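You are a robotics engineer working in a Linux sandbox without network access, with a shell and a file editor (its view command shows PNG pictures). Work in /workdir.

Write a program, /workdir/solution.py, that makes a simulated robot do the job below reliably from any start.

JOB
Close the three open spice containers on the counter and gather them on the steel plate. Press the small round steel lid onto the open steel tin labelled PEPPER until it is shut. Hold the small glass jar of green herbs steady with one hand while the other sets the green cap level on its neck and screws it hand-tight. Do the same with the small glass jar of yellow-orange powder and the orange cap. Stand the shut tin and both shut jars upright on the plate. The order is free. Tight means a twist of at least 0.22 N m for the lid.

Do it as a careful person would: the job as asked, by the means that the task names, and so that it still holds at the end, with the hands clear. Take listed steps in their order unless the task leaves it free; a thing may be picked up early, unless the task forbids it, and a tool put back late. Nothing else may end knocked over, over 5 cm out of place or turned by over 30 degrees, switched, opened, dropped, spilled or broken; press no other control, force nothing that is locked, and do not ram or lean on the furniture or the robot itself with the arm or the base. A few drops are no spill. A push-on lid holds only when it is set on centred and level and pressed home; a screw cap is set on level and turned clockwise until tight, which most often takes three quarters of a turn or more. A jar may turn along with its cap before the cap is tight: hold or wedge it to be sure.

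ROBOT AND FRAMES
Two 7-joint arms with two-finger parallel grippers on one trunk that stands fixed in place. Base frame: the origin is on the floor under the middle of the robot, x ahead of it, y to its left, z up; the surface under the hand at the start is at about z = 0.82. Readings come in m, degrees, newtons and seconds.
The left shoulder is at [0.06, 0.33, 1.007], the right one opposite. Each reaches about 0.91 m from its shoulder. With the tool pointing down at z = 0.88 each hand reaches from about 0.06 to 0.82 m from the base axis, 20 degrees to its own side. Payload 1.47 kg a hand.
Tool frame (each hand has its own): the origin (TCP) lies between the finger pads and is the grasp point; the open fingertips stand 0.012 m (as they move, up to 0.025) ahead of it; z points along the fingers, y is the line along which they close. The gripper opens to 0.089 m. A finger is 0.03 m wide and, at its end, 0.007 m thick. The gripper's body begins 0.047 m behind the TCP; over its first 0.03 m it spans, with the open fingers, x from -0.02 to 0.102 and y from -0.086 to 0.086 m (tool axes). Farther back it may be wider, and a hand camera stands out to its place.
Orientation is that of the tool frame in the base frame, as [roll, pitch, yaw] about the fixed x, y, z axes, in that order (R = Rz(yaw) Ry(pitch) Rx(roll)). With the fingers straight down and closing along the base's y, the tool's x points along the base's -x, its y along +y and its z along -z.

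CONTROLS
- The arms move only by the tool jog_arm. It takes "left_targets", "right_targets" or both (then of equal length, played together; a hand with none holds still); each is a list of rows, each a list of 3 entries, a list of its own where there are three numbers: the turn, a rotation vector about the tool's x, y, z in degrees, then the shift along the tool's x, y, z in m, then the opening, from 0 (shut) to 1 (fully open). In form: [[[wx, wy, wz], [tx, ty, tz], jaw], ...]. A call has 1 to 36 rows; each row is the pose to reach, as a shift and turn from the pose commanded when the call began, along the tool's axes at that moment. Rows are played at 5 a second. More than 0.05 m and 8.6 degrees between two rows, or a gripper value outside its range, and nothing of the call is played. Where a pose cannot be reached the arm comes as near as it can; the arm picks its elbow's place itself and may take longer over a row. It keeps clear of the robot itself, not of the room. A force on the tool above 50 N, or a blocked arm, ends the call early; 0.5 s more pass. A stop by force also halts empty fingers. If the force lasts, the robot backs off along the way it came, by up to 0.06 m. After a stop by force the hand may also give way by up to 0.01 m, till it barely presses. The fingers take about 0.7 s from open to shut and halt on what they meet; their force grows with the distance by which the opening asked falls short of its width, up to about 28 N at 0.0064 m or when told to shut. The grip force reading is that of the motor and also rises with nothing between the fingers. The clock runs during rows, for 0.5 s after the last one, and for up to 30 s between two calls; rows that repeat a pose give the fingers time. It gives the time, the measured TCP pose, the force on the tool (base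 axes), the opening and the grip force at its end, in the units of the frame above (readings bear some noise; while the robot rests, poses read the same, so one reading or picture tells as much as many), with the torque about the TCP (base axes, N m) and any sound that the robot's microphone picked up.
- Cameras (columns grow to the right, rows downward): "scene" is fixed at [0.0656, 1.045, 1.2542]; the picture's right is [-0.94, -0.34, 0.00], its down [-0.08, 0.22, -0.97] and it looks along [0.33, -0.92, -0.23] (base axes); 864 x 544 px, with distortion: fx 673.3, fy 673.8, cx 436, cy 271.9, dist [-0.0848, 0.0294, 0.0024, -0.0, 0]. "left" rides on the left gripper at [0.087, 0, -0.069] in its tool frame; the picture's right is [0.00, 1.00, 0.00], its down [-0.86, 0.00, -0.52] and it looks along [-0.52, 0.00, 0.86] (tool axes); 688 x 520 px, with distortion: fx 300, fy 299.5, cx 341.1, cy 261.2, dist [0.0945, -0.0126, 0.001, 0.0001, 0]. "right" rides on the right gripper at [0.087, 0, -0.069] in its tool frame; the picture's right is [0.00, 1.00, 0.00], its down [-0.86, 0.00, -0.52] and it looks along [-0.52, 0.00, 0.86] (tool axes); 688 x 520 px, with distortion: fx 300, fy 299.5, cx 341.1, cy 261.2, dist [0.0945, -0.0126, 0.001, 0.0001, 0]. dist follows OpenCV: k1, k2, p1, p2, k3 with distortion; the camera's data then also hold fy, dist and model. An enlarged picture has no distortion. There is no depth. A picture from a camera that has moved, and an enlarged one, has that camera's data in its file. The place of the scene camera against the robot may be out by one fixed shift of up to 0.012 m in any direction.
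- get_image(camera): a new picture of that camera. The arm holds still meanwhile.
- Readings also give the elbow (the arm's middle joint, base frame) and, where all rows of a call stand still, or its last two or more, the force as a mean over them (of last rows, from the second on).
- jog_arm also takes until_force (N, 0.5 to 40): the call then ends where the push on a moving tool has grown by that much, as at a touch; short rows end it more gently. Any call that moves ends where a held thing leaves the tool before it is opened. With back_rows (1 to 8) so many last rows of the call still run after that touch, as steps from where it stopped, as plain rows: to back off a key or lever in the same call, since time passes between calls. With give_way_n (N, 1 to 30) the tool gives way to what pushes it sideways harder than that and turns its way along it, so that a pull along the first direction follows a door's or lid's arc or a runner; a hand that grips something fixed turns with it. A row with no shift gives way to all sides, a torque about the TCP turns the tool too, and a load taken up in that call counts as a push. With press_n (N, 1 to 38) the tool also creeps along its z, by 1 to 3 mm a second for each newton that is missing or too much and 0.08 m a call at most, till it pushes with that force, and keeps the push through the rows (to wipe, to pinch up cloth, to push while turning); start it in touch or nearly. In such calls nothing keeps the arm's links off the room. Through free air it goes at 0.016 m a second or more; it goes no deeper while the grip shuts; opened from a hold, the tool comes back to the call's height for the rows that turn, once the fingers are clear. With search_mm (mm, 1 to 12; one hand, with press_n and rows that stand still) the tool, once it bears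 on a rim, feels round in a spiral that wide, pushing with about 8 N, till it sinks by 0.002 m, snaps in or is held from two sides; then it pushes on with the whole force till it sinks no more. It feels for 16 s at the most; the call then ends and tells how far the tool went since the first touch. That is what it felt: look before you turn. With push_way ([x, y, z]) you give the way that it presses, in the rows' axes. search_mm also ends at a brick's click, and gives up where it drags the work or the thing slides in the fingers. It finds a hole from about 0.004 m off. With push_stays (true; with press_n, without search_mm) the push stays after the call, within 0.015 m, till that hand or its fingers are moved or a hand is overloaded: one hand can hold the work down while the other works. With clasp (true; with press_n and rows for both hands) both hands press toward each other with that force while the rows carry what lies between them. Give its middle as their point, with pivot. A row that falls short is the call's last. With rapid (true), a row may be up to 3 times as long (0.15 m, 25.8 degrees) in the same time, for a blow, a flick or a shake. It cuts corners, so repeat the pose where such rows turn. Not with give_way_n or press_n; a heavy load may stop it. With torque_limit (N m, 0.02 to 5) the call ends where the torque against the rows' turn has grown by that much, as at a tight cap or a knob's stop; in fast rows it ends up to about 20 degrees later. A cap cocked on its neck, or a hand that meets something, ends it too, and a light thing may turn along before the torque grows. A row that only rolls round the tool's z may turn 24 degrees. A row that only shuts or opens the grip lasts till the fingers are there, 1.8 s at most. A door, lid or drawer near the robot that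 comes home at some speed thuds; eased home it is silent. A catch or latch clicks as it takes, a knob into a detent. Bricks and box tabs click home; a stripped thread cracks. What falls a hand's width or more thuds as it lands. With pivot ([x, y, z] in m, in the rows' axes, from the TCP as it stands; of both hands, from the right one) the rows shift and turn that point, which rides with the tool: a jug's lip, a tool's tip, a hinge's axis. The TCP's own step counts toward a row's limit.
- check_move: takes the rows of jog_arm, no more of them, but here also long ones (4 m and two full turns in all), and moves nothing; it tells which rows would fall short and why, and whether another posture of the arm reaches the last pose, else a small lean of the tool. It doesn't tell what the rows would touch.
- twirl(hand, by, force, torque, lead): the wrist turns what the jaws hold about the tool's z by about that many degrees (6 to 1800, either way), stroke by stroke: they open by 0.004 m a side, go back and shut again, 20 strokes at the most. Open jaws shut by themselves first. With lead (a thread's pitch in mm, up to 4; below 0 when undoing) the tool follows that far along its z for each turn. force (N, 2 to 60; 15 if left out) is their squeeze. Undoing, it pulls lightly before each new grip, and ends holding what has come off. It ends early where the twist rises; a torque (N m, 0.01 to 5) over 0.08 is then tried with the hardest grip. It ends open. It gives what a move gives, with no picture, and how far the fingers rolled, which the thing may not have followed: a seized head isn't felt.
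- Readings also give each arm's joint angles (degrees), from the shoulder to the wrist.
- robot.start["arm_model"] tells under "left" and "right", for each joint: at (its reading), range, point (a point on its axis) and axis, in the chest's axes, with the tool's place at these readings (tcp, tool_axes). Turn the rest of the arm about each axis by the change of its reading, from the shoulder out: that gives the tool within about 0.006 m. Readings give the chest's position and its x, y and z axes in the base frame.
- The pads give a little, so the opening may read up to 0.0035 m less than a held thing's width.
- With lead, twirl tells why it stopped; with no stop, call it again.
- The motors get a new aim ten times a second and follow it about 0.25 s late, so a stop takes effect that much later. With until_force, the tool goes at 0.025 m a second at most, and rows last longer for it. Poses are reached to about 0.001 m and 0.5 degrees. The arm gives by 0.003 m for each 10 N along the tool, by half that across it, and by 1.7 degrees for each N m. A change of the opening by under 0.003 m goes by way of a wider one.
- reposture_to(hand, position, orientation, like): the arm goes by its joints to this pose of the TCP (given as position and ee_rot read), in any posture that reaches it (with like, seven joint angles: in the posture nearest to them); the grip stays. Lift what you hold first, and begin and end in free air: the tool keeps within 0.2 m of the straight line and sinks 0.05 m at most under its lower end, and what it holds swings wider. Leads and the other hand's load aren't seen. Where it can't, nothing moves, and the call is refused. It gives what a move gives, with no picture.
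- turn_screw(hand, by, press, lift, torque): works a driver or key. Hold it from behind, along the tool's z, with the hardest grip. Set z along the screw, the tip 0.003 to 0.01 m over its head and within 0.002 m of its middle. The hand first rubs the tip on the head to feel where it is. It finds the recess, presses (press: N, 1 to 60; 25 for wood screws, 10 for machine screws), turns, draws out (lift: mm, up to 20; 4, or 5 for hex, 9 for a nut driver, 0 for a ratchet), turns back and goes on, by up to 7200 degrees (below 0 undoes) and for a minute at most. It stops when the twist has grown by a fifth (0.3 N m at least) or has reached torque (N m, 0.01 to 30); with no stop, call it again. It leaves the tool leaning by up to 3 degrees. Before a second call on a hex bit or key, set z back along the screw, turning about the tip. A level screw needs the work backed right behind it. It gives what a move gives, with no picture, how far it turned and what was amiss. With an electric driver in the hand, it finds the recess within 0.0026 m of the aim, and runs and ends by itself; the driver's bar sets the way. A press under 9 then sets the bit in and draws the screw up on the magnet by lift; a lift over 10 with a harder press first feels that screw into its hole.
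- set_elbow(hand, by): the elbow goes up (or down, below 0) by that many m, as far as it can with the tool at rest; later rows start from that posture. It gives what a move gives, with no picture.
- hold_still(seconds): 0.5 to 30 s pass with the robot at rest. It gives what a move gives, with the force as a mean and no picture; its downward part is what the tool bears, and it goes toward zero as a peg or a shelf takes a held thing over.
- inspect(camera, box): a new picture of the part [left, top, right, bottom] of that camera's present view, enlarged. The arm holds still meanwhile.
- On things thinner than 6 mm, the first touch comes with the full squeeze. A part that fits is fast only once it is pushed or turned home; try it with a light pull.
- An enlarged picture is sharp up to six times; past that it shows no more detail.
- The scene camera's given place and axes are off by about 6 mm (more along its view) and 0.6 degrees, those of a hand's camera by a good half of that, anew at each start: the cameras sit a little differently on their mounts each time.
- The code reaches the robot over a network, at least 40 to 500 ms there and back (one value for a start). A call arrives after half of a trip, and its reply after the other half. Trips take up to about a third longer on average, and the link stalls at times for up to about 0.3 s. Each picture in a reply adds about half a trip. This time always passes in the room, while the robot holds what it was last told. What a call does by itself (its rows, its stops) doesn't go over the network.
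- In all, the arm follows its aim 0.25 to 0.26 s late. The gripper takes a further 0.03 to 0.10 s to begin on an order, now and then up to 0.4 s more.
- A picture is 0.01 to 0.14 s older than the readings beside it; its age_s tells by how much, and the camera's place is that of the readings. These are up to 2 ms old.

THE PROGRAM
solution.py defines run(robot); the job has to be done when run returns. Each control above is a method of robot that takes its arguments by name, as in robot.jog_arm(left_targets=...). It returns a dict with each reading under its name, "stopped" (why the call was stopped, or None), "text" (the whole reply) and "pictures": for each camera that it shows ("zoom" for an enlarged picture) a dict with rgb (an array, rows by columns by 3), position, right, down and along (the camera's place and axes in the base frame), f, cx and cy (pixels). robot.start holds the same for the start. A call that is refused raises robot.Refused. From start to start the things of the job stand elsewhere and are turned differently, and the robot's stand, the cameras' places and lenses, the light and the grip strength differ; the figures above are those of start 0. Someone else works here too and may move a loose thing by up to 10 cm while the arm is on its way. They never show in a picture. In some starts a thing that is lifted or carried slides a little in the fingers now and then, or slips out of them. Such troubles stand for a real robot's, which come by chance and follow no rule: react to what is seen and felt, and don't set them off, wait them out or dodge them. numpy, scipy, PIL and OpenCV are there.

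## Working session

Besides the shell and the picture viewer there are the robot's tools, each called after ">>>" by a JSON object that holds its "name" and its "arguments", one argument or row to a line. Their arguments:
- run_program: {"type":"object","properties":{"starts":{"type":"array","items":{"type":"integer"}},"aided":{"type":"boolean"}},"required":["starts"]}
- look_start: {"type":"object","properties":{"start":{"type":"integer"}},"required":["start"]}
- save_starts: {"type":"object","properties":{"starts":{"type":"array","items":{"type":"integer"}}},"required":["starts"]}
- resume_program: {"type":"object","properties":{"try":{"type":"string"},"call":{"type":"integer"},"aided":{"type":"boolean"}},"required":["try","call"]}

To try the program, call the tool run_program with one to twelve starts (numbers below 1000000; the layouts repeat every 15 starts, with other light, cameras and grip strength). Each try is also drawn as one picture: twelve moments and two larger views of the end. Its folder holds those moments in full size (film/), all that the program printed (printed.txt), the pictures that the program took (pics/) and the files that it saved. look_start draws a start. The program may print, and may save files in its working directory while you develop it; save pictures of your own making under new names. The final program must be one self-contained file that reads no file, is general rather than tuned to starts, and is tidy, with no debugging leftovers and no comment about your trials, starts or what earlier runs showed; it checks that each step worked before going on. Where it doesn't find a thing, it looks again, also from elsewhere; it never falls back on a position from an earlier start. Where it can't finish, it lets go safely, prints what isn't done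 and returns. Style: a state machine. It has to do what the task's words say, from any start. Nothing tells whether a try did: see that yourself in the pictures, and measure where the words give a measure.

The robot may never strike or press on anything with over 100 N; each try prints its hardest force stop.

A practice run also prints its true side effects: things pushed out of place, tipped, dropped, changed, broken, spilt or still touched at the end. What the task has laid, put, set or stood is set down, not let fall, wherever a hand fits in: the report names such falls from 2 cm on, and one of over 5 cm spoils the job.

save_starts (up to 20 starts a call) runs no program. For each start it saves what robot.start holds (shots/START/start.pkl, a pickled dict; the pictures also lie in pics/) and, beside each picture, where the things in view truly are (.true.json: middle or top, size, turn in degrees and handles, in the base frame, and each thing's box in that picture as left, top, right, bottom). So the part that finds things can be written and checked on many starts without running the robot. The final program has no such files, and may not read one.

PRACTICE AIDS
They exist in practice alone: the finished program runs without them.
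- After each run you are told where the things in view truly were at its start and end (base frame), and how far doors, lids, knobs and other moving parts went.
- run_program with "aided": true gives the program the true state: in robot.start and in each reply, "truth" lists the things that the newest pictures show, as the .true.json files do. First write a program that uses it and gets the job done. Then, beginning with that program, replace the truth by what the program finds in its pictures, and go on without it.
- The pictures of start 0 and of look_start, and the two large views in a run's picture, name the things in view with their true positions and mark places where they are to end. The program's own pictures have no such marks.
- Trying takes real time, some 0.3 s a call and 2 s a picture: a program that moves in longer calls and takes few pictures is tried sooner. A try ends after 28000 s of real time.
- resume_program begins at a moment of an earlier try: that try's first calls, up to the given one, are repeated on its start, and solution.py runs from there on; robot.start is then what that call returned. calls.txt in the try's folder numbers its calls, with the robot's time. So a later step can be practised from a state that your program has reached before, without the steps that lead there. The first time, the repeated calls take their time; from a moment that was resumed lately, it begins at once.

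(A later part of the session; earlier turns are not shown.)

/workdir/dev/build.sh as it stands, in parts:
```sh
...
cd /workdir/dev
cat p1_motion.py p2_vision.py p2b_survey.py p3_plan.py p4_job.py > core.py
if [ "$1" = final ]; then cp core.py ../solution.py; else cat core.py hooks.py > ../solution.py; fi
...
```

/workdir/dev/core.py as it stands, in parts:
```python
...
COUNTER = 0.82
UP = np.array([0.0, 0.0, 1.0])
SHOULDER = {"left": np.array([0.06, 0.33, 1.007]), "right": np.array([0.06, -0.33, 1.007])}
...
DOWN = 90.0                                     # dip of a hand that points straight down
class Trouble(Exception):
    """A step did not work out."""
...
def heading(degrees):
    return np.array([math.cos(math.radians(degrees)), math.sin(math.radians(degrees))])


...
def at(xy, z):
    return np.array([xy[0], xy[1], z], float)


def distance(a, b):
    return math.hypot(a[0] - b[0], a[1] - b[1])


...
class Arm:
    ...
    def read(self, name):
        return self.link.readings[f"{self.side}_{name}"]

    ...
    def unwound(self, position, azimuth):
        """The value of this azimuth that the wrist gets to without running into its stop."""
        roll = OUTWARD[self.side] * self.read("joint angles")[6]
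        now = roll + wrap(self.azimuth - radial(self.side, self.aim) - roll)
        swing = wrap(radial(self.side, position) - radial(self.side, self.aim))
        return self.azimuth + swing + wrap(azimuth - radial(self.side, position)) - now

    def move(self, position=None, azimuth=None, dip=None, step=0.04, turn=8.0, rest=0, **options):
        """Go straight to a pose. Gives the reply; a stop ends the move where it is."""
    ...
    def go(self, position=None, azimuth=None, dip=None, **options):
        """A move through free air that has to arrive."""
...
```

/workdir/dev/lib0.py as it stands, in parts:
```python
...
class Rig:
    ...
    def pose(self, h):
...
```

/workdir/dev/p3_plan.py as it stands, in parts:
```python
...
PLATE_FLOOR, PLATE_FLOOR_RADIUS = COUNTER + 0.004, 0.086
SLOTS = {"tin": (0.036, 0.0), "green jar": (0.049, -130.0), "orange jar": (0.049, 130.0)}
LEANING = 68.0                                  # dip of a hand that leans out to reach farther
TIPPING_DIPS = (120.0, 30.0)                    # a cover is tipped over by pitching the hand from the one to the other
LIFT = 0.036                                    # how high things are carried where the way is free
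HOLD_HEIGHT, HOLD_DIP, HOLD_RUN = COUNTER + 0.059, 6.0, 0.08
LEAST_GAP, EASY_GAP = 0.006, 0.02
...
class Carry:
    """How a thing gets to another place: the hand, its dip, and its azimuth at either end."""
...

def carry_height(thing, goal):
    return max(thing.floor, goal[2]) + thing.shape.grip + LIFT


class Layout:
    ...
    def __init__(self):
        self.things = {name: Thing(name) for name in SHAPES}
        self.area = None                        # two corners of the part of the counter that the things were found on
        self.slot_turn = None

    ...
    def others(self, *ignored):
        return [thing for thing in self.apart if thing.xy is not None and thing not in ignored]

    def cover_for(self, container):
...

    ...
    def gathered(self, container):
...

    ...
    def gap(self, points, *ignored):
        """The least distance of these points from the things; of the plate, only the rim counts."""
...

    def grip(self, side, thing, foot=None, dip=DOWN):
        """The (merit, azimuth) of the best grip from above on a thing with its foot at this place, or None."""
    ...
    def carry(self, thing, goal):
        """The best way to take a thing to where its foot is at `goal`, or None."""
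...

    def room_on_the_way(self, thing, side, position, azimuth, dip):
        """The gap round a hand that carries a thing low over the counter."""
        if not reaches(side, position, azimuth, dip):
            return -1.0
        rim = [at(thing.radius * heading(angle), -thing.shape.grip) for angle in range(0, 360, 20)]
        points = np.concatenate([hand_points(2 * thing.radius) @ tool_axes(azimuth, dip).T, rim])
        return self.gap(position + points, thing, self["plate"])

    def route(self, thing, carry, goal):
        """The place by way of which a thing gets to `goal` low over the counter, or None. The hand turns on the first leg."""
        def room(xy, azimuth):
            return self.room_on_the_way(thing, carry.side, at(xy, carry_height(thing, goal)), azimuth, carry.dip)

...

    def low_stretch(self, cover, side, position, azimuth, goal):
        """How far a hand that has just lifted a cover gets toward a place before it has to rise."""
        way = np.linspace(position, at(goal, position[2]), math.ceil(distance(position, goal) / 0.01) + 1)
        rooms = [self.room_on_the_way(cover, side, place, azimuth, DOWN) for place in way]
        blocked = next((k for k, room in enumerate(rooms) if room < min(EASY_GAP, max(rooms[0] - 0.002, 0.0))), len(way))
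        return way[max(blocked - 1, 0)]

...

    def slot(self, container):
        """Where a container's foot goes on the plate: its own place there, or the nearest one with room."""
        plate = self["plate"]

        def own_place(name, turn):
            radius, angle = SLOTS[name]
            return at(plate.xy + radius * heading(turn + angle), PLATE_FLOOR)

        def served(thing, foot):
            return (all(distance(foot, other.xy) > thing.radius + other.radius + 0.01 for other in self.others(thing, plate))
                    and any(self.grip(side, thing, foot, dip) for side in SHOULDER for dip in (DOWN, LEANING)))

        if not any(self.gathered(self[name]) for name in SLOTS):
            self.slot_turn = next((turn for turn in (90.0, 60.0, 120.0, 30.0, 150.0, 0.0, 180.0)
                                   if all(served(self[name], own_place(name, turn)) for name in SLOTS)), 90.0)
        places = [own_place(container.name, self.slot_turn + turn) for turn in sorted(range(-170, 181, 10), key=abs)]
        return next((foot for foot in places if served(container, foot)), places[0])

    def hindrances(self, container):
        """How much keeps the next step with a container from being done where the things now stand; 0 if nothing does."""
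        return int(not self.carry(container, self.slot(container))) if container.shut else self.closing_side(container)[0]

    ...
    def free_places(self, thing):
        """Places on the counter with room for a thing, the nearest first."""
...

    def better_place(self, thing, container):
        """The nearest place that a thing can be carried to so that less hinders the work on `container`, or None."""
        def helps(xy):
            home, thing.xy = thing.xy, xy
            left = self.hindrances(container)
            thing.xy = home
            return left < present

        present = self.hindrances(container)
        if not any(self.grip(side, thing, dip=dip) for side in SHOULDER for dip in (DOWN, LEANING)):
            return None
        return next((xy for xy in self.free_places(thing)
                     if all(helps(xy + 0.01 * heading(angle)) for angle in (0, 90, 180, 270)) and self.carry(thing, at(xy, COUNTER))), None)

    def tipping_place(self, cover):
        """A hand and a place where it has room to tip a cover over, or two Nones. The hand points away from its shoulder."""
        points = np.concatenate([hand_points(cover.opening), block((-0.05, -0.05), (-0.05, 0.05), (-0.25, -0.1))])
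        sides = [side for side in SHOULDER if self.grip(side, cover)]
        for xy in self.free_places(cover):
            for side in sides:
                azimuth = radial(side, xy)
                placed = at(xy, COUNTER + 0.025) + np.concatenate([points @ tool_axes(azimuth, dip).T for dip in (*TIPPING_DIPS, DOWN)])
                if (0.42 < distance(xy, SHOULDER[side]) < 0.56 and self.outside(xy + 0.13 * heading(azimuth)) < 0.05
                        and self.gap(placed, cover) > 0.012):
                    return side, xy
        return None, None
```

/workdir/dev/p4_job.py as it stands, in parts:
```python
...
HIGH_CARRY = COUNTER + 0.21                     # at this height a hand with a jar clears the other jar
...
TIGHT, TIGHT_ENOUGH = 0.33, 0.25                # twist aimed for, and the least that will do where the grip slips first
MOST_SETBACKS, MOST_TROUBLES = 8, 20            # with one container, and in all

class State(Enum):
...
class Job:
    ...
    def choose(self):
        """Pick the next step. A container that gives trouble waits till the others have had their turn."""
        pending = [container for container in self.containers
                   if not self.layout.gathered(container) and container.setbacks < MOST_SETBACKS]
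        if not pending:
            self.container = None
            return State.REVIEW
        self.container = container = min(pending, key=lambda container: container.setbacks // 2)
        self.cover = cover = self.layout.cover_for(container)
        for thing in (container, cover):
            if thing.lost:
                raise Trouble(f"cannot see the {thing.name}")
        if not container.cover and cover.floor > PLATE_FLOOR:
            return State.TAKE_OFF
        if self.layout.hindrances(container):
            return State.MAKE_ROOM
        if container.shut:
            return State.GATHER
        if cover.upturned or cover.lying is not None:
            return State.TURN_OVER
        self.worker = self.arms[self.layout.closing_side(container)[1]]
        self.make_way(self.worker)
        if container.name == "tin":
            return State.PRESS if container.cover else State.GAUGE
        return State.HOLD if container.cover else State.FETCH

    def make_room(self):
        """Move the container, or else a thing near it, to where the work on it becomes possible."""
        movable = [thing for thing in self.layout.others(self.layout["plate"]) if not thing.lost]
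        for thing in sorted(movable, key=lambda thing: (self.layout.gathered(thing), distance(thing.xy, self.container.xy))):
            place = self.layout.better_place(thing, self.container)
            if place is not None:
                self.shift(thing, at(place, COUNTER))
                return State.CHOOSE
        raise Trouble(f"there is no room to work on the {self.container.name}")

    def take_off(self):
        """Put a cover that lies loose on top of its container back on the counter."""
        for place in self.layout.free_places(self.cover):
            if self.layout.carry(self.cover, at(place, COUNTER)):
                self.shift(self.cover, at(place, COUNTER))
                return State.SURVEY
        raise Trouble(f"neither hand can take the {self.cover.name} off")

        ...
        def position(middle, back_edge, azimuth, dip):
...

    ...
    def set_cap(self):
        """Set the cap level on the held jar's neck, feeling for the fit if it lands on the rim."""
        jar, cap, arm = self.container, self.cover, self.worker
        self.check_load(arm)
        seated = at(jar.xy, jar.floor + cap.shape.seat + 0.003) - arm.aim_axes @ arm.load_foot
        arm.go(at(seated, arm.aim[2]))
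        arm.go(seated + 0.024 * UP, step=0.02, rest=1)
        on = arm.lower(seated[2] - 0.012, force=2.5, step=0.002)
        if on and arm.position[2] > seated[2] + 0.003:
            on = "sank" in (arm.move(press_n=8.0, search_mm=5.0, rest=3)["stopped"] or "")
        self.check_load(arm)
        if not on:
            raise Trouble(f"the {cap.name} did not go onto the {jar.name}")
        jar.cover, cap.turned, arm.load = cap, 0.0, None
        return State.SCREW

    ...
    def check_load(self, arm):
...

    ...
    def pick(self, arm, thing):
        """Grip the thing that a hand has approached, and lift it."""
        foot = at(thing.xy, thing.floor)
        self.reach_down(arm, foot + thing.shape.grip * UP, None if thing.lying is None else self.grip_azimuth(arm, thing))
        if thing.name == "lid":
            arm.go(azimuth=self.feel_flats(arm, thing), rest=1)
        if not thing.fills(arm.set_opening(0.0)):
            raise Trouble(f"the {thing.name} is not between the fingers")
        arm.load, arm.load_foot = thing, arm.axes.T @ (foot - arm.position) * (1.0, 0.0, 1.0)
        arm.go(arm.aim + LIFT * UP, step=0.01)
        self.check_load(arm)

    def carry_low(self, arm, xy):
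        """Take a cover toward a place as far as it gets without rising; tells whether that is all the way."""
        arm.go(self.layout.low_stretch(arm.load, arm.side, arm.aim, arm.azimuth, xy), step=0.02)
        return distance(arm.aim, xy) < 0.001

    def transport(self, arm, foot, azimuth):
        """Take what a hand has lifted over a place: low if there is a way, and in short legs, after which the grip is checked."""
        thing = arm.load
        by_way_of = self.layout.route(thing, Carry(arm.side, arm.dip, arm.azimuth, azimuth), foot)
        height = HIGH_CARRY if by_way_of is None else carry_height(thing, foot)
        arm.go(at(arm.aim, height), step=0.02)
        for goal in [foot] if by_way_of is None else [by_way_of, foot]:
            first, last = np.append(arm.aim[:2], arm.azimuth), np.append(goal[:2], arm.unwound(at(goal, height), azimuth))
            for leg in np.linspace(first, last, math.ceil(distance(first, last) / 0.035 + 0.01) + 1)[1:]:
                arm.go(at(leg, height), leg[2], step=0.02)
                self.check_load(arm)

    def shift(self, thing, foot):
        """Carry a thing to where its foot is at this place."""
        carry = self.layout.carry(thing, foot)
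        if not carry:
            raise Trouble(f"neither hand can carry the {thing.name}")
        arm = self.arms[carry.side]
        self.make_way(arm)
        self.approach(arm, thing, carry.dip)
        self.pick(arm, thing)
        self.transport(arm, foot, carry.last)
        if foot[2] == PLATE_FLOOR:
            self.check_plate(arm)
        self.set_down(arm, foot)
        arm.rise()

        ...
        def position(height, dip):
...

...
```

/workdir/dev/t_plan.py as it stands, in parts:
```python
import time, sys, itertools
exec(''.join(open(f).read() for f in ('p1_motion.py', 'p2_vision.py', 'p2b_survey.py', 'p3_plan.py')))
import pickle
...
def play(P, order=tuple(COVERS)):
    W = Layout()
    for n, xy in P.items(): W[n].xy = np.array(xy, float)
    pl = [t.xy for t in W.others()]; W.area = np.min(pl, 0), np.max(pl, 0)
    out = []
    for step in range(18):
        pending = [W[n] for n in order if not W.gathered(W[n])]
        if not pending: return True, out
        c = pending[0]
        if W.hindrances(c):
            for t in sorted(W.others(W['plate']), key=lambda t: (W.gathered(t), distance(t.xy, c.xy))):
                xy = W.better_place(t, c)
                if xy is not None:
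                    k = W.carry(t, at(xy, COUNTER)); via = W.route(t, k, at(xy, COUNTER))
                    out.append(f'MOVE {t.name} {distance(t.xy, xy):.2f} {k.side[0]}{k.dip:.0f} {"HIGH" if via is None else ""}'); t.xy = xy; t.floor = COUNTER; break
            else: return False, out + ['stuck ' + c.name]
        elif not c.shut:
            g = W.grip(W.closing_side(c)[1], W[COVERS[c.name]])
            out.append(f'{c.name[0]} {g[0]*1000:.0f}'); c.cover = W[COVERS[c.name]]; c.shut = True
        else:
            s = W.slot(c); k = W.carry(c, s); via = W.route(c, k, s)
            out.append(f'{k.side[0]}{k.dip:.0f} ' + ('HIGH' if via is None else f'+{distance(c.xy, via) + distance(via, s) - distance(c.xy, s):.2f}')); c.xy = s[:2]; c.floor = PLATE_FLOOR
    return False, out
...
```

>>> {"name": "run_program", "arguments": {
  "starts": [32,34,42],
  "aided": true
}}

```text
start 32: the program ran to its end; ended at 771 s after 433 calls; force stops 0; side effects: none; picture: runs/019_start32/film.png
truly, at the start (base frame, m): pepper tin middle [0.395, 0.005, 0.857], turned -39.0 degrees; steel dinner plate middle [0.64, 0.04, 0.83], turned -90.0 degrees; spice jar middle [0.445, -0.12, 0.87], turned -48.0 degrees; spice jar middle [0.386, -0.498, 0.87], turned -177.0 degrees; pepper tin lid middle [0.45, 0.22, 0.827], turned -90.0 degrees; lid middle [0.5, -0.02, 0.829], turned -90.0 degrees; lid middle [0.53, -0.22, 0.829], turned -90.0 degrees; onion middle [0.53, -0.53, 0.859], turned -90.0 degrees; ginger root middle [0.46, -0.59, 0.834], turned -10.0 degrees
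truly, at the end (base frame, m): pepper tin middle [0.639, 0.076, 0.861], turned -60.0 degrees; steel dinner plate middle [0.64, 0.04, 0.83], turned -90.0 degrees; spice jar middle [0.676, 0.007, 0.874], turned -57.0 degrees; spice jar middle [0.603, 0.009, 0.874], turned -110.0 degrees; onion middle [0.53, -0.53, 0.859], turned -90.0 degrees; ginger root middle [0.46, -0.59, 0.834], turned -10.0 degrees; garlic bulb middle [0.56, -0.6, 0.846], turned -50.0 degrees
truly, parts that move: right burner knob turns from 0 (shut) to 180 (open) degrees: 0 at the start, 0 to 0 on the way, 0 at the end; left burner knob turns from 0 (shut) to 180 (open) degrees: 0 at the start, 0 to 0 on the way, 0 at the end; left store cupboard door turns from 0 (shut) to 108 (open) degrees: 0 at the start, 0 to 0 on the way, 0 at the end; right pot cupboard door turns from 0 (shut) to 108 (open) degrees: 0 at the start, 0 to 0 on the way, 0 at the end; right store cupboard door turns from 0 (shut) to 108 (open) degrees: 0 at the start, 0 to 0 on the way, 0 at the end; kitchen scale tare button slides from 0 (shut) to 2 (open) mm: -0 at the start, -0 to -0 on the way, -0 at the end; top right drawer unit drawer slides from 0 (shut) to 475 (open) mm: 0 at the start, 0 to 0 on the way, 0 at the end; second right drawer unit drawer slides from 0 (shut) to 475 (open) mm: 0 at the start, 0 to 0 on the way, 0 at the end
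MAKE_ROOM: the orange jar has slipped
troubles 1

start 34: the program ran to its end; ended at 651 s after 428 calls; force stops 0; side effects: none; picture: runs/019_start34/film.png
truly, at the start (base frame, m): pepper tin middle [0.585, 0.344, 0.857], turned -148.0 degrees; steel dinner plate middle [0.64, 0.14, 0.83], turned -90.0 degrees; spice jar middle [0.434, 0.013, 0.87], turned -50.0 degrees; spice jar middle [0.4, -0.345, 0.87], turned -115.0 degrees; pepper tin lid middle [0.45, 0.32, 0.827], turned -90.0 degrees; lid middle [0.53, -0.12, 0.829], turned -90.0 degrees; lid middle [0.5, 0.08, 0.829], turned -90.0 degrees; onion middle [0.53, -0.43, 0.859], turned -90.0 degrees; right burner knob middle [0.766, 0.159, 0.873], turned to 0.0 degrees (shut 0.0, open 180.0)
truly, at the end (base frame, m): pepper tin middle [0.641, 0.175, 0.861], turned -165.0 degrees; steel dinner plate middle [0.64, 0.14, 0.83], turned -90.0 degrees; spice jar middle [0.674, 0.109, 0.874], turned -70.0 degrees; spice jar middle [0.6, 0.108, 0.874], turned -41.0 degrees; ginger root middle [0.46, -0.49, 0.834], turned -10.0 degrees; onion middle [0.53, -0.43, 0.859], turned -90.0 degrees; garlic bulb middle [0.56, -0.5, 0.846], turned -50.0 degrees; kitchen scale tare button middle [0.644, -0.625, 0.839], slid to -0.0 (shut 0.0, open 0.002); dish cloth middle [0.501, -0.771, 0.821], its own corners [[0.325, -0.635, 0.821], [0.365, -0.936, 0.821], [0.667, -0.902, 0.821], [0.627, -0.602, 0.821]], 100% lying open
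truly, parts that move: right burner knob turns from 0 (shut) to 180 (open) degrees: 0 at the start, 0 to 0 on the way, 0 at the end; kitchen scale tare button slides from 0 (shut) to 2 (open) mm: -0 at the start, -0 to -0 on the way, -0 at the end; lighter button slides from 0 (shut) to 14 (open) mm: -0 at the start, -0 to -0 on the way, -0 at the end; left burner knob turns from 0 (shut) to 180 (open) degrees: 0 at the start, 0 to 0 on the way, 0 at the end; right pot cupboard door turns from 0 (shut) to 108 (open) degrees: 0 at the start, 0 to 0 on the way, 0 at the end; left store cupboard door turns from 0 (shut) to 108 (open) degrees: 0 at the start, 0 to 0 on the way, 0 at the end; right store cupboard door turns from 0 (shut) to 108 (open) degrees: 0 at the start, 0 to 0 on the way, 0 at the end; top right drawer unit drawer slides from 0 (shut) to 475 (open) mm: 0 at the start, 0 to 0 on the way, 0 at the end
troubles 0

start 42: the program ran to its end; ended at 643 s after 435 calls; force stops 0; side effects: none; picture: runs/019_start42/film.png
truly, at the start (base frame, m): pepper tin middle [0.423, 0.089, 0.857], turned -114.0 degrees; steel dinner plate middle [0.64, 0.04, 0.83], turned -90.0 degrees; spice jar middle [0.554, -0.145, 0.87], turned -97.0 degrees; spice jar middle [0.422, -0.174, 0.87], turned 155.0 degrees; pepper tin lid middle [0.45, 0.22, 0.827], turned -90.0 degrees; lid middle [0.53, -0.22, 0.829], turned -90.0 degrees; lid middle [0.5, -0.02, 0.829], turned -90.0 degrees
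truly, at the end (base frame, m): pepper tin middle [0.64, 0.077, 0.861], turned -133.0 degrees; steel dinner plate middle [0.64, 0.04, 0.83], turned -90.0 degrees; spice jar middle [0.678, 0.009, 0.874], turned -109.0 degrees; spice jar middle [0.603, 0.01, 0.874], turned 175.0 degrees; onion middle [0.53, -0.53, 0.859], turned -90.0 degrees; ginger root middle [0.46, -0.59, 0.834], turned -10.0 degrees; garlic bulb middle [0.56, -0.6, 0.846], turned -50.0 degrees
truly, parts that move: right burner knob turns from 0 (shut) to 180 (open) degrees: 0 at the start, 0 to 0 on the way, 0 at the end; lighter button slides from 0 (shut) to 14 (open) mm: -0 at the start, -0 to -0 on the way, -0 at the end; left burner knob turns from 0 (shut) to 180 (open) degrees: 0 at the start, 0 to 0 on the way, 0 at the end; left store cupboard door turns from 0 (shut) to 108 (open) degrees: 0 at the start, 0 to 0 on the way, 0 at the end; right pot cupboard door turns from 0 (shut) to 108 (open) degrees: 0 at the start, 0 to 0 on the way, 0 at the end; gas cock turns from 0 (shut) to 90 (open) degrees: 90 at the start, 90 to 90 on the way, 90 at the end; right store cupboard door turns from 0 (shut) to 108 (open) degrees: 0 at the start, 0 to 0 on the way, 0 at the end
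SET_CAP: the orange cap did not go onto the orange jar
troubles 1
```

```bash
cd /workdir/runs; cut -c1-175 019_start32/trace.txt | grep -v "^\[" 
```

```text
SURVEY call 0 t 0.0 
   identify {'plate': [0.637, 0.04], 'green jar': [0.441, -0.114], 'orange jar': [0.386, -0.498], 'tin': [0.396, 0.008], 'lid': [0.449, 0.218], 'green cap': [0.501, -0.02], 'o
CALIBRATE call 6 t 10.9 
   measure call 11 l lid/lid xy [0.4519 0.2199] moved 3.9 rise -3.5 shown 0.99  ERR [ 1.9 -0.1] z 0.827 tilt 0 yaw -90.0
   measure call 16 l lid/lid xy [0.449  0.2185] moved 3.2 rise -3.4 shown 1.00  ERR [-1.  -1.5] z 0.827 tilt 0 yaw -90.0
   measure call 22 r orange cap/orange cap xy [ 0.5324 -0.2221] moved 4.5 rise 1.6 shown 0.92  ERR [ 2.4 -2.1] z 0.829 tilt 0 yaw -90.0
   measure call 26 r orange cap/orange cap xy [ 0.5268 -0.2204] moved 5.9 rise 1.9 shown 1.00  ERR [-3.2 -0.4] z 0.829 tilt 0 yaw -90.0
CHOOSE call 27 t 50.1 
GAUGE call 30 t 57.2 tin
   measure call 35 l tin/tin xy [0.3953 0.0054] moved 2.8 rise 0.1 shown 0.98  ERR [0.3 0.4] z 0.857 tilt 0 yaw -39.0
   flats tin -24.5 ERR -0.5
FETCH call 55 t 99.4 tin
   measure call 60 l lid/lid xy [0.45   0.2202] moved 1.9 rise -0.1 shown 1.00  ERR [-0.   0.2] z 0.827 tilt 0 yaw -90.0
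   flats lid -15.0 ERR 1.0
SET_LID call 85 t 149.1 tin
   measure call 89 l tin/tin xy [0.3957 0.0063] moved 1.0 rise -0.2 shown 1.00  ERR [0.7 0.3] z 0.857 tilt 0 yaw -39.0
     call 92 l [0.3848, 0.0109, 0.9123] F [-0.3, 0.1, 0.6] w 0.0764 stopped in row 13 (left hand): touch 
     call 95 l [0.3998, 0.0043, 0.9043] F [-0.6, -0.9, -0.7] w 0.0764 stopped in row 5 (left hand): touch 
PRESS call 96 t 169.9 tin
   measure call 100 l tin/lid xy [0.4004 0.0045] moved 0.5 rise 1.1 shown 1.00  ERR [0.4 0.5] z 0.857 tilt 0 yaw -40.0
     call 105 l [0.3999, 0.005, 0.9248] F [0.0, 0.6, 0.4] w 0.0266 stopped in row 9 (left hand): touch 
     call 106 l [0.4007, 0.0037, 0.923] F [-4.9, 3.9, 21.1] w 0.0272  ['heard: snap']
CHOOSE call 109 t 190.2 tin
GATHER call 109 t 190.2 tin
   measure call 111 l plate/plate xy [0.6386 0.04  ] moved 2.1 rise 0.9 shown 1.00  ERR [-1.4 -0. ] z 0.83 tilt 0 yaw -90.0
   measure call 114 l tin/lid xy [0.3998 0.004 ] moved 0.8 rise -0.1 shown 1.00  ERR [-0.2  0. ] z 0.857 tilt 0 yaw -40.0
     call 131 l [0.6384, 0.0765, 0.8893] F [0.7, -0.1, -0.2] w 0.0778 stopped in row 14 (left hand): touch 
SURVEY call 133 t 229.5 tin
   identify {'plate': [0.638, 0.039], 'green jar': [0.444, -0.117], 'orange jar': [0.39, -0.497], 'tin': [0.639, 0.076, 0.824], 'green cap': [0.498, -0.022], 'orange cap': [0.
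CALIBRATE call 140 t 237.6 tin
CHOOSE call 140 t 237.6 tin
FETCH call 142 t 243.8 green jar
   measure call 147 r green cap/green cap xy [ 0.5001 -0.0195] moved 3.6 rise -2.2 shown 1.00  ERR [0.1 0.5] z 0.829 tilt 0 yaw -90.0
HOLD call 154 t 265.9 green jar
   measure call 162 r green jar/green jar xy [ 0.4447 -0.1191] moved 2.7 rise -2.0 shown 0.84  ERR [-0.3  0.9] z 0.87 tilt 0 yaw -48.0
   measure call 166 r green jar/green jar xy [ 0.4446 -0.1199] moved 0.8 rise -6.3 shown 0.64  ERR [0.6 0.1] z 0.87 tilt 0 yaw -48.0
SET_CAP call 166 t 293.7 green jar
     call 169 r [0.4443, -0.1189, 0.947] F [0.0, 0.7, 0.9] w 0.0386 stopped in row 9 (right hand): touch 
     call 170 r [0.4449, -0.1215, 0.9356] F [0.6, -0.2, 0.4] w 0.0386 stopped in row 4 (right hand): it sank and bears again, or is held from two sides ['the right tool went s
SCREW call 170 t 306.9 green jar
CHOOSE call 218 t 391.6 green jar
GATHER call 218 t 391.6 green jar
   measure call 224 l plate/plate xy [0.6386 0.04  ] moved 1.1 rise 1.1 shown 0.96  ERR [-1.4 -0. ] z 0.83 tilt 0 yaw -90.0
   measure call 224 l tin/lid xy [0.6386 0.0759] moved 0.4 rise -12.8 shown 0.51  ERR [-0.4 -0.1] z 0.861 tilt 0 yaw -60.0
   measure call 229 l green jar/green cap xy [ 0.4439 -0.1201] moved 0.7 rise -3.7 shown 0.99  ERR [-0.1  0.9] z 0.87 tilt 0 yaw -49.0
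     call 249 l [0.6755, 0.0086, 0.8962] F [-0.3, 0.4, 0.3] w 0.0425 stopped in row 14 (left hand): touch 
SURVEY call 252 t 449.4 green jar
   identify {'plate': [0.638, 0.041], 'green jar': [0.678, 0.009, 0.824], 'orange jar': [0.39, -0.499], 'tin': [0.639, 0.076, 0.824], 'orange cap': [0.529, -0.22]} True
CALIBRATE call 259 t 457.6 green jar
CHOOSE call 259 t 457.6 green jar
MAKE_ROOM call 259 t 457.6 orange jar
   measure call 266 r orange jar/orange jar xy [ 0.3856 -0.4973] moved 4.6 rise -0.8 shown 0.80  ERR [-0.4  0.7] z 0.87 tilt 0 yaw -177.0
  TROUBLE the orange jar has slipped call 272 {'left': ([0.36, 0.5003, 1.15], 0.089), 'right': ([0.3834, -0.4982, 0.9297], 0.0336)}
RECOVER call 272 t 485.6 orange jar

     call 275 r [0.3834, -0.4982, 0.9297] F [-0.1, -0.9, 0.9] w 0.0336 stopped in row 2 (right hand): touch 
SURVEY call 280 t 496.4 orange jar
   identify {'plate': [0.637, 0.039], 'green jar': [0.678, 0.009, 0.824], 'orange jar': [0.388, -0.499], 'tin': [0.639, 0.076, 0.824], 'orange cap': [0.529, -0.221]} True
CALIBRATE call 286 t 503.8 orange jar
CHOOSE call 286 t 503.8 orange jar
MAKE_ROOM call 286 t 503.8 orange jar
   measure call 291 r orange jar/orange jar xy [ 0.3844 -0.4971] moved 4.4 rise -0.9 shown 0.82  ERR [-0.6  0.9] z 0.87 tilt 0 yaw -179.0
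     call 303 r [0.385, -0.3971, 0.8943] F [1.3, -0.3, 0.4] w 0.0429 stopped in row 14 (right hand): touch 
CHOOSE call 305 t 540.1 orange jar
FETCH call 305 t 540.1 orange jar
   measure call 308 r orange cap/orange cap xy [ 0.53   -0.2197] moved 2.3 rise -0.3 shown 0.99  ERR [-0.   0.3] z 0.829 tilt 0 yaw -90.0
HOLD call 313 t 556.3 orange jar
   measure call 323 r orange jar/orange jar xy [ 0.3868 -0.3963] moved 1.1 rise -0.4 shown 0.93  ERR [-0.2  0.7] z 0.87 tilt 0 yaw -163.0
   measure call 327 r orange jar/orange jar xy [ 0.3864 -0.3964] moved 0.4 rise -1.2 shown 0.85  ERR [-0.6  0.6] z 0.87 tilt 0 yaw -164.0
SET_CAP call 327 t 587.7 orange jar
     call 332 r [0.3873, -0.3937, 0.9464] F [0.1, 0.6, 0.9] w 0.0385 stopped in row 9 (right hand): touch 
     call 333 r [0.386, -0.3963, 0.9346] F [0.7, -0.4, 0.1] w 0.0385 stopped in row 4 (right hand): it sank and bears again, or is held from two sides ['the right tool went si
SCREW call 333 t 604.0 orange jar
CHOOSE call 378 t 682.4 orange jar
GATHER call 378 t 682.4 orange jar
   measure call 384 l plate/plate xy [0.6388 0.0401] moved 1.8 rise 1.3 shown 0.90  ERR [-1.2  0.1] z 0.83 tilt 0 yaw -90.0
   measure call 384 l tin/lid xy [0.6387 0.076 ] moved 0.2 rise -12.6 shown 0.55  ERR [-0.3  0. ] z 0.861 tilt 0 yaw -60.0
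   measure call 384 l green jar/green cap xy [0.6757 0.0081] moved 2.6 rise -3.7 shown 0.45  ERR [-0.3  1.1] z 0.874 tilt 0 yaw -57.0
   measure call 389 r orange jar/orange cap xy [ 0.3856 -0.3963] moved 0.8 rise -4.3 shown 1.00  ERR [-0.4  0.7] z 0.87 tilt 0 yaw -164.0
     call 418 r [0.6031, 0.0092, 0.8971] F [-0.2, 0.5, 0.1] w 0.0429 stopped in row 15 (right hand): touch 
SURVEY call 420 t 749.2 orange jar
   identify {'plate': [0.637, 0.039], 'green jar': [0.676, 0.008, 0.824], 'orange jar': [0.598, 0.016, 0.824], 'tin': [0.639, 0.076, 0.824]} True
CALIBRATE call 427 t 757.3 orange jar
CHOOSE call 427 t 757.3 orange jar
REVIEW call 427 t 757.3 
   measure call 431 l plate/plate xy [0.6388 0.0401] moved 1.7 rise 0.9 shown 0.93  ERR [-1.2  0.1] z 0.83 tilt 0 yaw -90.0
   measure call 431 l tin/lid xy [0.6388 0.0759] moved 0.1 rise -13.2 shown 0.53  ERR [-0.2 -0.1] z 0.861 tilt 0 yaw -60.0
   measure call 431 l green jar/green cap xy [0.6758 0.008 ] moved 0.2 rise -2.8 shown 0.43  ERR [-0.2  1. ] z 0.874 tilt 0 yaw -57.0
   measure call 431 l orange jar/orange cap xy [0.6026 0.0092] moved 8.1 rise -8.6 shown 0.90  ERR [-0.4  0.2] z 0.874 tilt 0 yaw -110.0
END t 770.6 calls 433 troubles 1 {'left': array([-0.00064765, -0.00144351, -0.00346391]), 'right': array([ 0.00139826, -0.00290984,  0.00170594])}
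```

```bash
cd /workdir/runs; for s in 34 42; do echo == $s; grep -A22 "^GAUGE" 019_start$s/trace.txt | cut -c1-150 | head -17; done; grep -B8 -A22 "TROUBLE" 019_start42/trace.txt | cut -c1-400; grep -A8 "^REVIEW" 019_start*/trace.txt | cut -c1-190
```

```text
== 34
GAUGE call 37 t 58.6 tin
   measure call 42 l tin/tin xy [0.5849 0.3437] moved 1.0 rise -0.2 shown 1.00  ERR [-0.1 -0.3] z 0.857 tilt 0 yaw -148.0
   flats tin 16.2 ERR -0.8
FETCH call 64 t 97.1 tin
   measure call 71 l lid/lid xy [0.45   0.3197] moved 1.7 rise -0.0 shown 0.99  ERR [ 0.  -0.3] z 0.827 tilt 0 yaw -90.0
   flats lid 45.2 ERR -0.8
SET_LID call 94 t 140.1 tin
   measure call 98 l tin/tin xy [0.5856 0.3438] moved 0.7 rise -0.2 shown 1.00  ERR [-0.4 -0.2] z 0.857 tilt 0 yaw -148.0
     call 101 l [0.5751, 0.3395, 0.9121] F [1.2, 0.5, -0.4] w 0.0764 stopped in row 11 (left hand): touch 
     call 104 l [0.5908, 0.3436, 0.9026] F [-0.7, -0.4, 0.6] w 0.0764 stopped in row 6 (left hand): touch 
PRESS call 105 t 158.1 tin
   measure call 111 l tin/lid xy [0.5914 0.3435] moved 0.6 rise 1.1 shown 1.00  ERR [-0.6 -0.5] z 0.857 tilt 0 yaw -149.0
     call 117 l [0.5919, 0.3436, 0.9248] F [-0.4, -0.3, 1.3] w 0.0269 stopped in row 10 (left hand): touch 
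     call 118 l [0.5924, 0.3428, 0.923] F [-5.9, 1.6, 19.4] w 0.0269  ['heard: snap']
CHOOSE call 121 t 178.5 tin
GATHER call 121 t 178.5 tin
   measure call 123 l plate/plate xy [0.6388 0.1398] moved 2.6 rise 1.1 shown 1.00  ERR [-1.2 -0.2] z 0.83 tilt 0 yaw -90.0
== 42
GAUGE call 31 t 46.1 tin
   measure call 34 l tin/tin xy [0.4226 0.0888] moved 1.5 rise 0.1 shown 1.00  ERR [-0.4 -0.2] z 0.857 tilt 0 yaw -114.0
   flats tin -38.6 ERR 0.4
FETCH call 57 t 78.3 tin
   measure call 62 l lid/lid xy [0.4499 0.2198] moved 1.8 rise -0.1 shown 1.00  ERR [-0.1 -0.2] z 0.827 tilt 0 yaw -90.0
   flats lid 46.0 ERR -0.0
SET_LID call 83 t 113.3 tin
   measure call 87 l tin/tin xy [0.4218 0.089 ] moved 0.9 rise -0.3 shown 1.00  ERR [-0.2 -0. ] z 0.857 tilt 0 yaw -114.0
     call 90 l [0.4137, 0.0954, 0.9115] F [0.1, -0.4, 0.5] w 0.0764 stopped in row 12 (left hand): touch 
     call 93 l [0.4266, 0.0848, 0.9036] F [0.0, 0.0, 0.6] w 0.0764 stopped in row 6 (left hand): touch 
PRESS call 94 t 130.7 tin
   measure call 98 l tin/lid xy [0.4266 0.0845] moved 0.4 rise 1.1 shown 1.00  ERR [ 0.6 -0.5] z 0.857 tilt 0 yaw -114.0
     call 103 l [0.4264, 0.0839, 0.9247] F [0.2, 0.2, 0.3] w 0.0269 stopped in row 9 (left hand): touch 
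     call 104 l [0.4274, 0.0833, 0.9229] F [-4.7, 4.8, 19.8] w 0.0274  ['heard: snap']
CHOOSE call 107 t 145.6 tin
GATHER call 107 t 145.6 tin
   measure call 109 l plate/plate xy [0.6395 0.0404] moved 2.7 rise 1.0 shown 1.00  ERR [-0.5  0.4] z 0.83 tilt 0 yaw -90.0
FETCH call 253 t 354.6 orange jar
   measure call 258 r orange cap/orange cap xy [ 0.5295 -0.2198] moved 1.6 rise -0.3 shown 1.00  ERR [-0.5  0.2] z 0.829 tilt 0 yaw -90.0
HOLD call 265 t 371.2 orange jar
   measure call 272 r orange jar/orange jar xy [ 0.4214 -0.1736] moved 3.2 rise -1.9 shown 0.90  ERR [-0.6  0.4] z 0.87 tilt 0 yaw 155.0
   measure call 276 r orange jar/orange jar xy [ 0.4213 -0.1734] moved 0.2 rise -1.8 shown 0.71  ERR [-0.7  0.6] z 0.87 tilt 0 yaw 155.0
SET_CAP call 276 t 393.0 orange jar
     call 279 r [0.4217, -0.1726, 0.9463] F [-0.9, -0.1, -1.1] w 0.0389 stopped in row 9 (right hand): touch 
     call 280 r [0.418, -0.1748, 0.935] F [-0.4, -2.5, 7.2] w 0.0389  ['the right tool went since the first touch: [-0.0041, -0.0016, 0.0]']
  TROUBLE the orange cap did not go onto the orange jar call 280 {'left': ([0.4196, -0.1684, 0.8795], 0.0413), 'right': ([0.418, -0.1748, 0.935], 0.0389)}
RECOVER call 280 t 416.1 orange jar

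     call 292 r [0.4983, -0.2188, 0.8471] F [-0.2, 0.0, 0.9] w 0.0389 stopped in row 22 (right hand): touch 
SURVEY call 297 t 446.7 orange jar
   identify {'plate': [0.639, 0.041], 'green jar': [0.678, 0.007, 0.824], 'orange jar': [0.426, -0.171], 'tin': [0.641, 0.077, 0.824], 'orange cap': [0.497, -0.217]} True
CALIBRATE call 303 t 454.0 orange jar
CHOOSE call 303 t 454.0 orange jar
FETCH call 305 t 459.4 orange jar
   measure call 308 r orange cap/orange cap xy [ 0.4988 -0.2186] moved 2.3 rise -1.0 shown 1.00  ERR [-0.2  0.4] z 0.829 tilt 0 yaw -98.0
HOLD call 313 t 472.6 orange jar
   measure call 325 r orange jar/orange jar xy [ 0.4216 -0.1739] moved 5.5 rise -1.1 shown 0.81  ERR [-0.4  1.1] z 0.87 tilt 0 yaw 156.0
   measure call 329 r orange jar/orange jar xy [ 0.4204 -0.1742] moved 1.3 rise -2.5 shown 0.77  ERR [-0.6  0.8] z 0.87 tilt 0 yaw 156.0
SET_CAP call 329 t 498.3 orange jar
     call 334 r [0.4203, -0.1723, 0.9467] F [0.7, -0.1, -0.1] w 0.0386 stopped in row 10 (right hand): touch 
     call 335 r [0.4205, -0.1747, 0.9353] F [-0.9, 0.7, -1.1] w 0.0386 stopped in row 4 (right hand): it sank and bears again, or is held from two sides ['the right tool went since the first touch: [-0.0003, -0.0026, -0.0113]']
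SCREW call 335 t 511.2 orange jar
[-49 -0.01] [-61 0.00] [-73 0.03] [-85 -0.01] [-97 0.04] [-109 0.03] [-121 0.06] [-125 0.06] [-49 -0.01] [-61 0.03] [-73 0.02] [-85 0.03] [-97 0.04] [-109 0.03] [-121 0.03] [-125 0.01] [-49 -0.01] [-61 0.02] [-73 -0.01] [-85 0.04] [-97 0.04] [-109 0.06] [-121 0.01] [-125 0.07] [-49 0.00] [-61 0.03] [-73 0.15] [-77 0.26] [-81 0.30] [-85 0.37] [-89 0.41] 
CHOOSE call 383 t 576.6 orange jar
GATHER call 383 t 576.6 orange jar
   measure call 389 l plate/plate xy [0.6399 0.0402] moved 1.5 rise 1.3 shown 0.92  ERR [-0.1  0.2] z 0.83 tilt 0 yaw -90.0
   measure call 389 l tin/lid xy [0.6409 0.0767] moved 0.2 rise -12.4 shown 0.52  ERR [ 0.9 -0.3] z 0.861 tilt 0 yaw -133.0
   measure call 389 l green jar/green cap xy [0.677  0.0095] moved 2.6 rise -6.8 shown 0.45  ERR [-1.   0.5] z 0.874 tilt 0 yaw -109.0
019_start32/trace.txt:REVIEW call 427 t 757.3 
019_start32/trace.txt-   measure call 431 l plate/plate xy [0.6388 0.0401] moved 1.7 rise 0.9 shown 0.93  ERR [-1.2  0.1] z 0.83 tilt 0 yaw -90.0
019_start32/trace.txt-   measure call 431 l tin/lid xy [0.6388 0.0759] moved 0.1 rise -13.2 shown 0.53  ERR [-0.2 -0.1] z 0.861 tilt 0 yaw -60.0
019_start32/trace.txt-   measure call 431 l green jar/green cap xy [0.6758 0.008 ] moved 0.2 rise -2.8 shown 0.43  ERR [-0.2  1. ] z 0.874 tilt 0 yaw -57.0
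019_start32/trace.txt-   measure call 431 l orange jar/orange cap xy [0.6026 0.0092] moved 8.1 rise -8.6 shown 0.90  ERR [-0.4  0.2] z 0.874 tilt 0 yaw -110.0
019_start32/trace.txt-END t 770.6 calls 433 troubles 1 {'left': array([-0.00064765, -0.00144351, -0.00346391]), 'right': array([ 0.00139826, -0.00290984,  0.00170594])}
--
019_start34/trace.txt:REVIEW call 420 t 637.1 
019_start34/trace.txt-   measure call 426 l plate/plate xy [0.6389 0.14  ] moved 0.9 rise 1.1 shown 0.94  ERR [-1.1 -0. ] z 0.83 tilt 0 yaw -90.0
019_start34/trace.txt-   measure call 426 l tin/lid xy [0.6411 0.1753] moved 0.1 rise -12.4 shown 0.50  ERR [0.1 0.3] z 0.861 tilt 0 yaw -165.0
019_start34/trace.txt-   measure call 426 l green jar/green cap xy [0.673  0.1093] moved 2.0 rise -3.1 shown 0.41  ERR [-1.   0.3] z 0.874 tilt 0 yaw -70.0
019_start34/trace.txt-   measure call 426 l orange jar/orange cap xy [0.6    0.1077] moved 4.0 rise -8.9 shown 0.74  ERR [-0.  -0.3] z 0.874 tilt 0 yaw -41.0
019_start34/trace.txt-END t 650.9 calls 428 troubles 0 {'left': array([-2.78941950e-05, -1.47807096e-03,  2.69008509e-03]), 'right': array([ 0.00396002,  0.00169993, -0.00152241])}
--
019_start42/trace.txt:REVIEW call 429 t 633.5 
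019_start42/trace.txt-   measure call 433 l plate/plate xy [0.64   0.0403] moved 2.1 rise 1.7 shown 0.92  ERR [0.  0.3] z 0.83 tilt 0 yaw -90.0
019_start42/trace.txt-   measure call 433 l tin/lid xy [0.6411 0.0768] moved 0.2 rise -12.2 shown 0.54  ERR [ 1.1 -0.2] z 0.861 tilt 0 yaw -133.0
019_start42/trace.txt-   measure call 433 l green jar/green cap xy [0.6774 0.009 ] moved 1.3 rise -2.1 shown 0.48  ERR [-0.6 -0. ] z 0.874 tilt 0 yaw -109.0
019_start42/trace.txt-   measure call 433 l orange jar/orange cap xy [0.6033 0.0099] moved 4.7 rise -7.4 shown 1.00  ERR [ 0.3 -0.1] z 0.874 tilt 0 yaw 175.0
019_start42/trace.txt-END t 643.4 calls 435 troubles 1 {'left': array([-0.00126762,  0.00151361,  0.0013745 ]), 'right': array([ 0.0032633 , -0.00195911, -0.00236911])}
```

```bash
cd /workdir/dev
cat > ed.py <<'EOF'
class F:
    def __init__(s, p): s.p = '/workdir/dev/' + p; s.s = open(s.p).read()
    def rep(s, a, b):
        assert s.s.count(a) == 1, (a, s.s.count(a)); s.s = s.s.replace(a, b); open(s.p, 'w').write(s.s)
    def between(s, a, b, new):
        i = s.s.index(a); j = s.s.index(b, i + 1) if b else len(s.s); s.s = s.s[:i] + new + s.s[j:]; open(s.p, 'w').write(s.s)
EOF
python - <<'EOF'
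from ed import F
p = F('p3_plan.py')
p.rep('''SLOTS = {"tin": (0.036, 0.0), "green jar": (0.049, -130.0), "orange jar": (0.049, 130.0)}''',
      '''SLOTS = ((0.036, 0.0), (0.049, -130.0), (0.049, 130.0))     # on the plate, for the tin, the first jar and the second''')
p.rep('''LIFT = 0.036                                    # how high things are carried where the way is free
''', '''LOW_LIFT, LIFT = 0.012, 0.036                   # how high things are carried over the bare counter, and over the plate's rim
''')
p.rep('''def carry_height(thing, goal):
    return max(thing.floor, goal[2]) + thing.shape.grip + LIFT
''', '''def carry_height(thing, goal, lift=LIFT):
    return max(thing.floor, goal[2]) + thing.shape.grip + lift
''')
p.rep('''    def room_on_the_way(self, thing, side, position, azimuth, dip):''', '''    def room_on_the_way(self, thing, side, position, azimuth, dip, *ignored):''')
p.rep('''        return self.gap(position + points, thing, self["plate"])''', '''        return self.gap(position + points, thing, *ignored)''')
p.rep('''at(xy, carry_height(thing, goal)), azimuth, carry.dip)''', '''at(xy, carry_height(thing, goal)), azimuth, carry.dip, self["plate"])''')
p.rep('''self.room_on_the_way(cover, side, place, azimuth, DOWN)''', '''self.room_on_the_way(cover, side, place, azimuth, DOWN, self["plate"])''')
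p.rep('''    def low_stretch(self''', '''    def leg_height(self, thing, side, dip, leg, goal):
        """The height for a leg of a route, given by x, y and azimuth at either end: just off the counter where that is bare."""
        low = carry_height(thing, goal, LOW_LIFT)
        bare = all(self.room_on_the_way(thing, side, at(pose, low), pose[2], dip) > 0.012 for pose in np.linspace(*leg, 5))
        return low if bare else carry_height(thing, goal)

    def low_stretch(self''')
p.between('    def slot(self', '    def hindrances', '''    def slot(self, container):
        """Where a container's foot goes on the plate: its own place there, or the nearest one with room."""
        plate, tin = self["plate"], self["tin"]
        jars = sorted((self["green jar"], self["orange jar"]), key=lambda jar: (not self.gathered(jar), jar is not container))
        slots = dict(zip((tin, *jars), SLOTS))

        def own_place(thing, turn):
            radius, angle = slots[thing]
            return at(plate.xy + radius * heading(turn + angle), PLATE_FLOOR)

        def served(thing, foot):
            return (all(distance(foot, other.xy) > thing.radius + other.radius + 0.01 for other in self.others(thing, plate))
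                    and any(self.grip(side, thing, foot, dip) for side in SHOULDER for dip in (DOWN, LEANING)))

        if not any(map(self.gathered, slots)):
            self.slot_turn = next((turn for turn in (90.0, 60.0, 120.0, 30.0, 150.0, 0.0, 180.0)
                                   if all(served(thing, own_place(thing, turn)) for thing in slots)), 90.0)
        places = [own_place(container, self.slot_turn + turn) for turn in sorted(range(-170, 181, 10), key=abs)]
        return next((foot for foot in places if served(container, foot)), places[0])

''')
p.rep('self.slot_turn = None', 'self.slot_turn = 90.0')
p.between('    def better_place(self', '    def tipping_place', '''    def helpful_move(self, container):
        """The shortest move, as a thing and its new place, after which less hinders the work on a container; or two Nones."""
        def helps(thing, xy):
            home, (thing.xy, thing.floor) = (thing.xy, thing.floor), (xy, COUNTER)
            left = self.hindrances(container)
            thing.xy, thing.floor = home
            return left < present

        present = self.hindrances(container)
        movable = [thing for thing in self.others(self["plate"])
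                   if not thing.lost and (thing in (container, self.cover_for(container)) or helps(thing, None))]
        moves = [(thing, xy) for thing in movable for xy in self.free_places(thing)]
        for thing, xy in sorted(moves, key=lambda move: (self.gathered(move[0]), distance(move[0].xy, move[1]))):
            if self.carry(thing, at(xy, COUNTER)) and all(helps(thing, xy + 0.01 * heading(angle)) for angle in (0, 90, 180, 270)):
                return thing, xy
        return None, None

''')
j = F('p4_job.py')
j.rep('MOST_SETBACKS, MOST_TROUBLES = 8, 20 ', 'MOST_SETBACKS, MOST_TROUBLES = 12, 24')
j.rep('min(pending, key=lambda container: container.setbacks // 2)', 'min(pending, key=lambda thing: (thing.setbacks // 4, thing is not self.container))')
j.between('    def make_room(self', '    def take_off', '''    def make_room(self):
        """Move the container, its cover or a thing in the way, so that the work on the container becomes possible."""
        thing, place = self.layout.helpful_move(self.container)
        if thing is None:
            raise Trouble(f"there is no room to work on the {self.container.name}")
        self.shift(thing, at(place, COUNTER))
        self.container.setbacks += 1
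        return State.CHOOSE

''')
j.rep('''            on = "sank" in (arm.move(press_n=8.0, search_mm=5.0, rest=3)["stopped"] or "")
''', '''            rim = arm.position[2]
            on = "sank" in (arm.move(press_n=8.0, search_mm=5.0, rest=3)["stopped"] or "") or arm.position[2] < rim - 0.007
''')
j.rep('''        """Grip the thing that a hand has approached, and lift it."""''', '''        """Grip the thing that a hand has approached."""''')
j.rep('''(1.0, 0.0, 1.0)
        arm.go(arm.aim + LIFT * UP, step=0.01)
        self.check_load(arm)
''', '''(1.0, 0.0, 1.0)

    def carry_to(self, arm, position, azimuth=None):
        if np.linalg.norm(position - arm.aim) > 0.001 or azimuth is not None:
            arm.go(position, azimuth, step=0.02 if distance(position, arm.aim) > 0.001 else 0.01)
            self.check_load(arm)
''')
j.between('    def carry_low(self', '    def shift(self', '''    def carry_low(self, arm, xy):
        """Lift a cover and take it toward a place as far as it gets without rising; tells whether that is all the way."""
        self.carry_to(arm, arm.aim + LIFT * UP)
        self.carry_to(arm, self.layout.low_stretch(arm.load, arm.side, arm.aim, arm.azimuth, xy))
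        return distance(arm.aim, xy) < 0.001

    def transport(self, arm, foot, azimuth):
        """Take what a hand grips over a place: as low as the way allows, and in short legs, after which the grip is checked."""
        thing = arm.load
        by_way_of = self.layout.route(thing, Carry(arm.side, arm.dip, arm.azimuth, azimuth), foot)
        for goal in [foot] if by_way_of is None else [by_way_of, foot]:
            first, last = np.append(arm.aim[:2], arm.azimuth), np.append(goal[:2], arm.unwound(goal, azimuth))
            stops = np.linspace(first, last, math.ceil(distance(first, last) / 0.035 + 0.01) + 1)
            for leg in zip(stops, stops[1:]):
                height = HIGH_CARRY if by_way_of is None else self.layout.leg_height(thing, arm.side, arm.dip, leg, foot)
                self.carry_to(arm, at(arm.aim, height))
                self.carry_to(arm, at(leg[1], height), leg[1][2])

''')
t = F('t_plan.py')
t.between("            for t in sorted(W.others", "        elif not c.shut", """            t, xy = W.helpful_move(c)
            if t is None: return False, out + ['stuck ' + c.name]
            k = W.carry(t, at(xy, COUNTER)); via = W.route(t, k, at(xy, COUNTER))
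            out.append(f'MOVE {t.name} {distance(t.xy, xy):.2f} {k.side[0]}{k.dip:.0f} {"HIGH" if via is None else ""}'); t.xy = xy; t.floor = COUNTER
""")
t.rep("        c = pending[0]\n", "        c = c if c in pending else pending[0]\n")
t.rep("    out = []\n", "    out = []; c = None\n")
t.rep("range(18)", "range(14)")
EOF
python t_plan.py | grep -v "^[0-9]* True [01]\.[0-9] t [0-9]* | [lr][0-9]* +0.00 | g [0-9]* | [lr][0-9]* +0.00 | o [0-9]* | [lr][0-9]* +0.00$"; timeout 520 python -u t_plan.py all
```

```text
('tin', 'green jar', 'orange jar')
0 True 0.7 t 15 | l68 +0.00 | g 13 | l68 +0.02 | o 20 | r68 +0.00
2 True 4.1 t 15 | l90 +0.00 | g 19 | l68 +0.00 | MOVE orange jar 0.10 r90  | o 20 | r90 +0.00
5 True 2.2 t 15 | l68 +0.00 | g 19 | l68 +0.00 | MOVE orange jar 0.06 r90  | o 20 | r68 +0.00
8 True 1.8 t 12 | l90 +0.00 | g 19 | l68 +0.04 | MOVE orange jar 0.05 r90  | o 20 | r90 +0.00
11 True 1.6 t 15 | r68 +0.00 | g 19 | l68 +0.02 | MOVE orange jar 0.05 r90  | o 20 | r68 +0.00
12 True 0.8 t 13 | l90 +0.00 | MOVE green jar 0.01 r90  | g 19 | l68 +0.00 | o 16 | r90 +0.00
('tin', 'green jar', 'orange jar')
('tin', 'orange jar', 'green jar')
2 True 23.8 t 15 | l90 +0.00 | MOVE orange jar 0.44 r90 HIGH | o 20 | l68 HIGH | g 19 | r90 +0.00
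5 True 15.0 t 15 | l68 +0.00 | MOVE orange jar 0.39 r90 HIGH | o 20 | l68 HIGH | g 19 | r68 +0.00
14 True 7.0 t 6 | l90 +0.00 | MOVE green jar 0.12 l90  | o 17 | l90 HIGH | g 8 | l90 +0.00
('green jar', 'tin', 'orange jar')
12 False 4.8 stuck green jar
('green jar', 'orange jar', 'tin')
11 True 18.8 g 20 | r68 +0.00 | MOVE orange jar 0.32 r90 HIGH | o 20 | r68 +0.00 | t 15 | l68 +0.09
12 False 6.5 stuck green jar
13 True 2.8 g 9 | l90 +0.00 | o 20 | l90 +0.01 | t 15 | l90 HIGH
('orange jar', 'tin', 'green jar')
2 False 17.6 stuck orange jar
5 True 10.6 MOVE orange jar 0.39 r90 HIGH | o 20 | l68 +0.00 | t 15 | l68 +0.00 | g 19 | r68 +0.00
11 True 15.5 MOVE orange jar 0.52 r90 HIGH | o 20 | r68 +0.00 | t 15 | l68 +0.00 | g 19 | r68 +0.00
```

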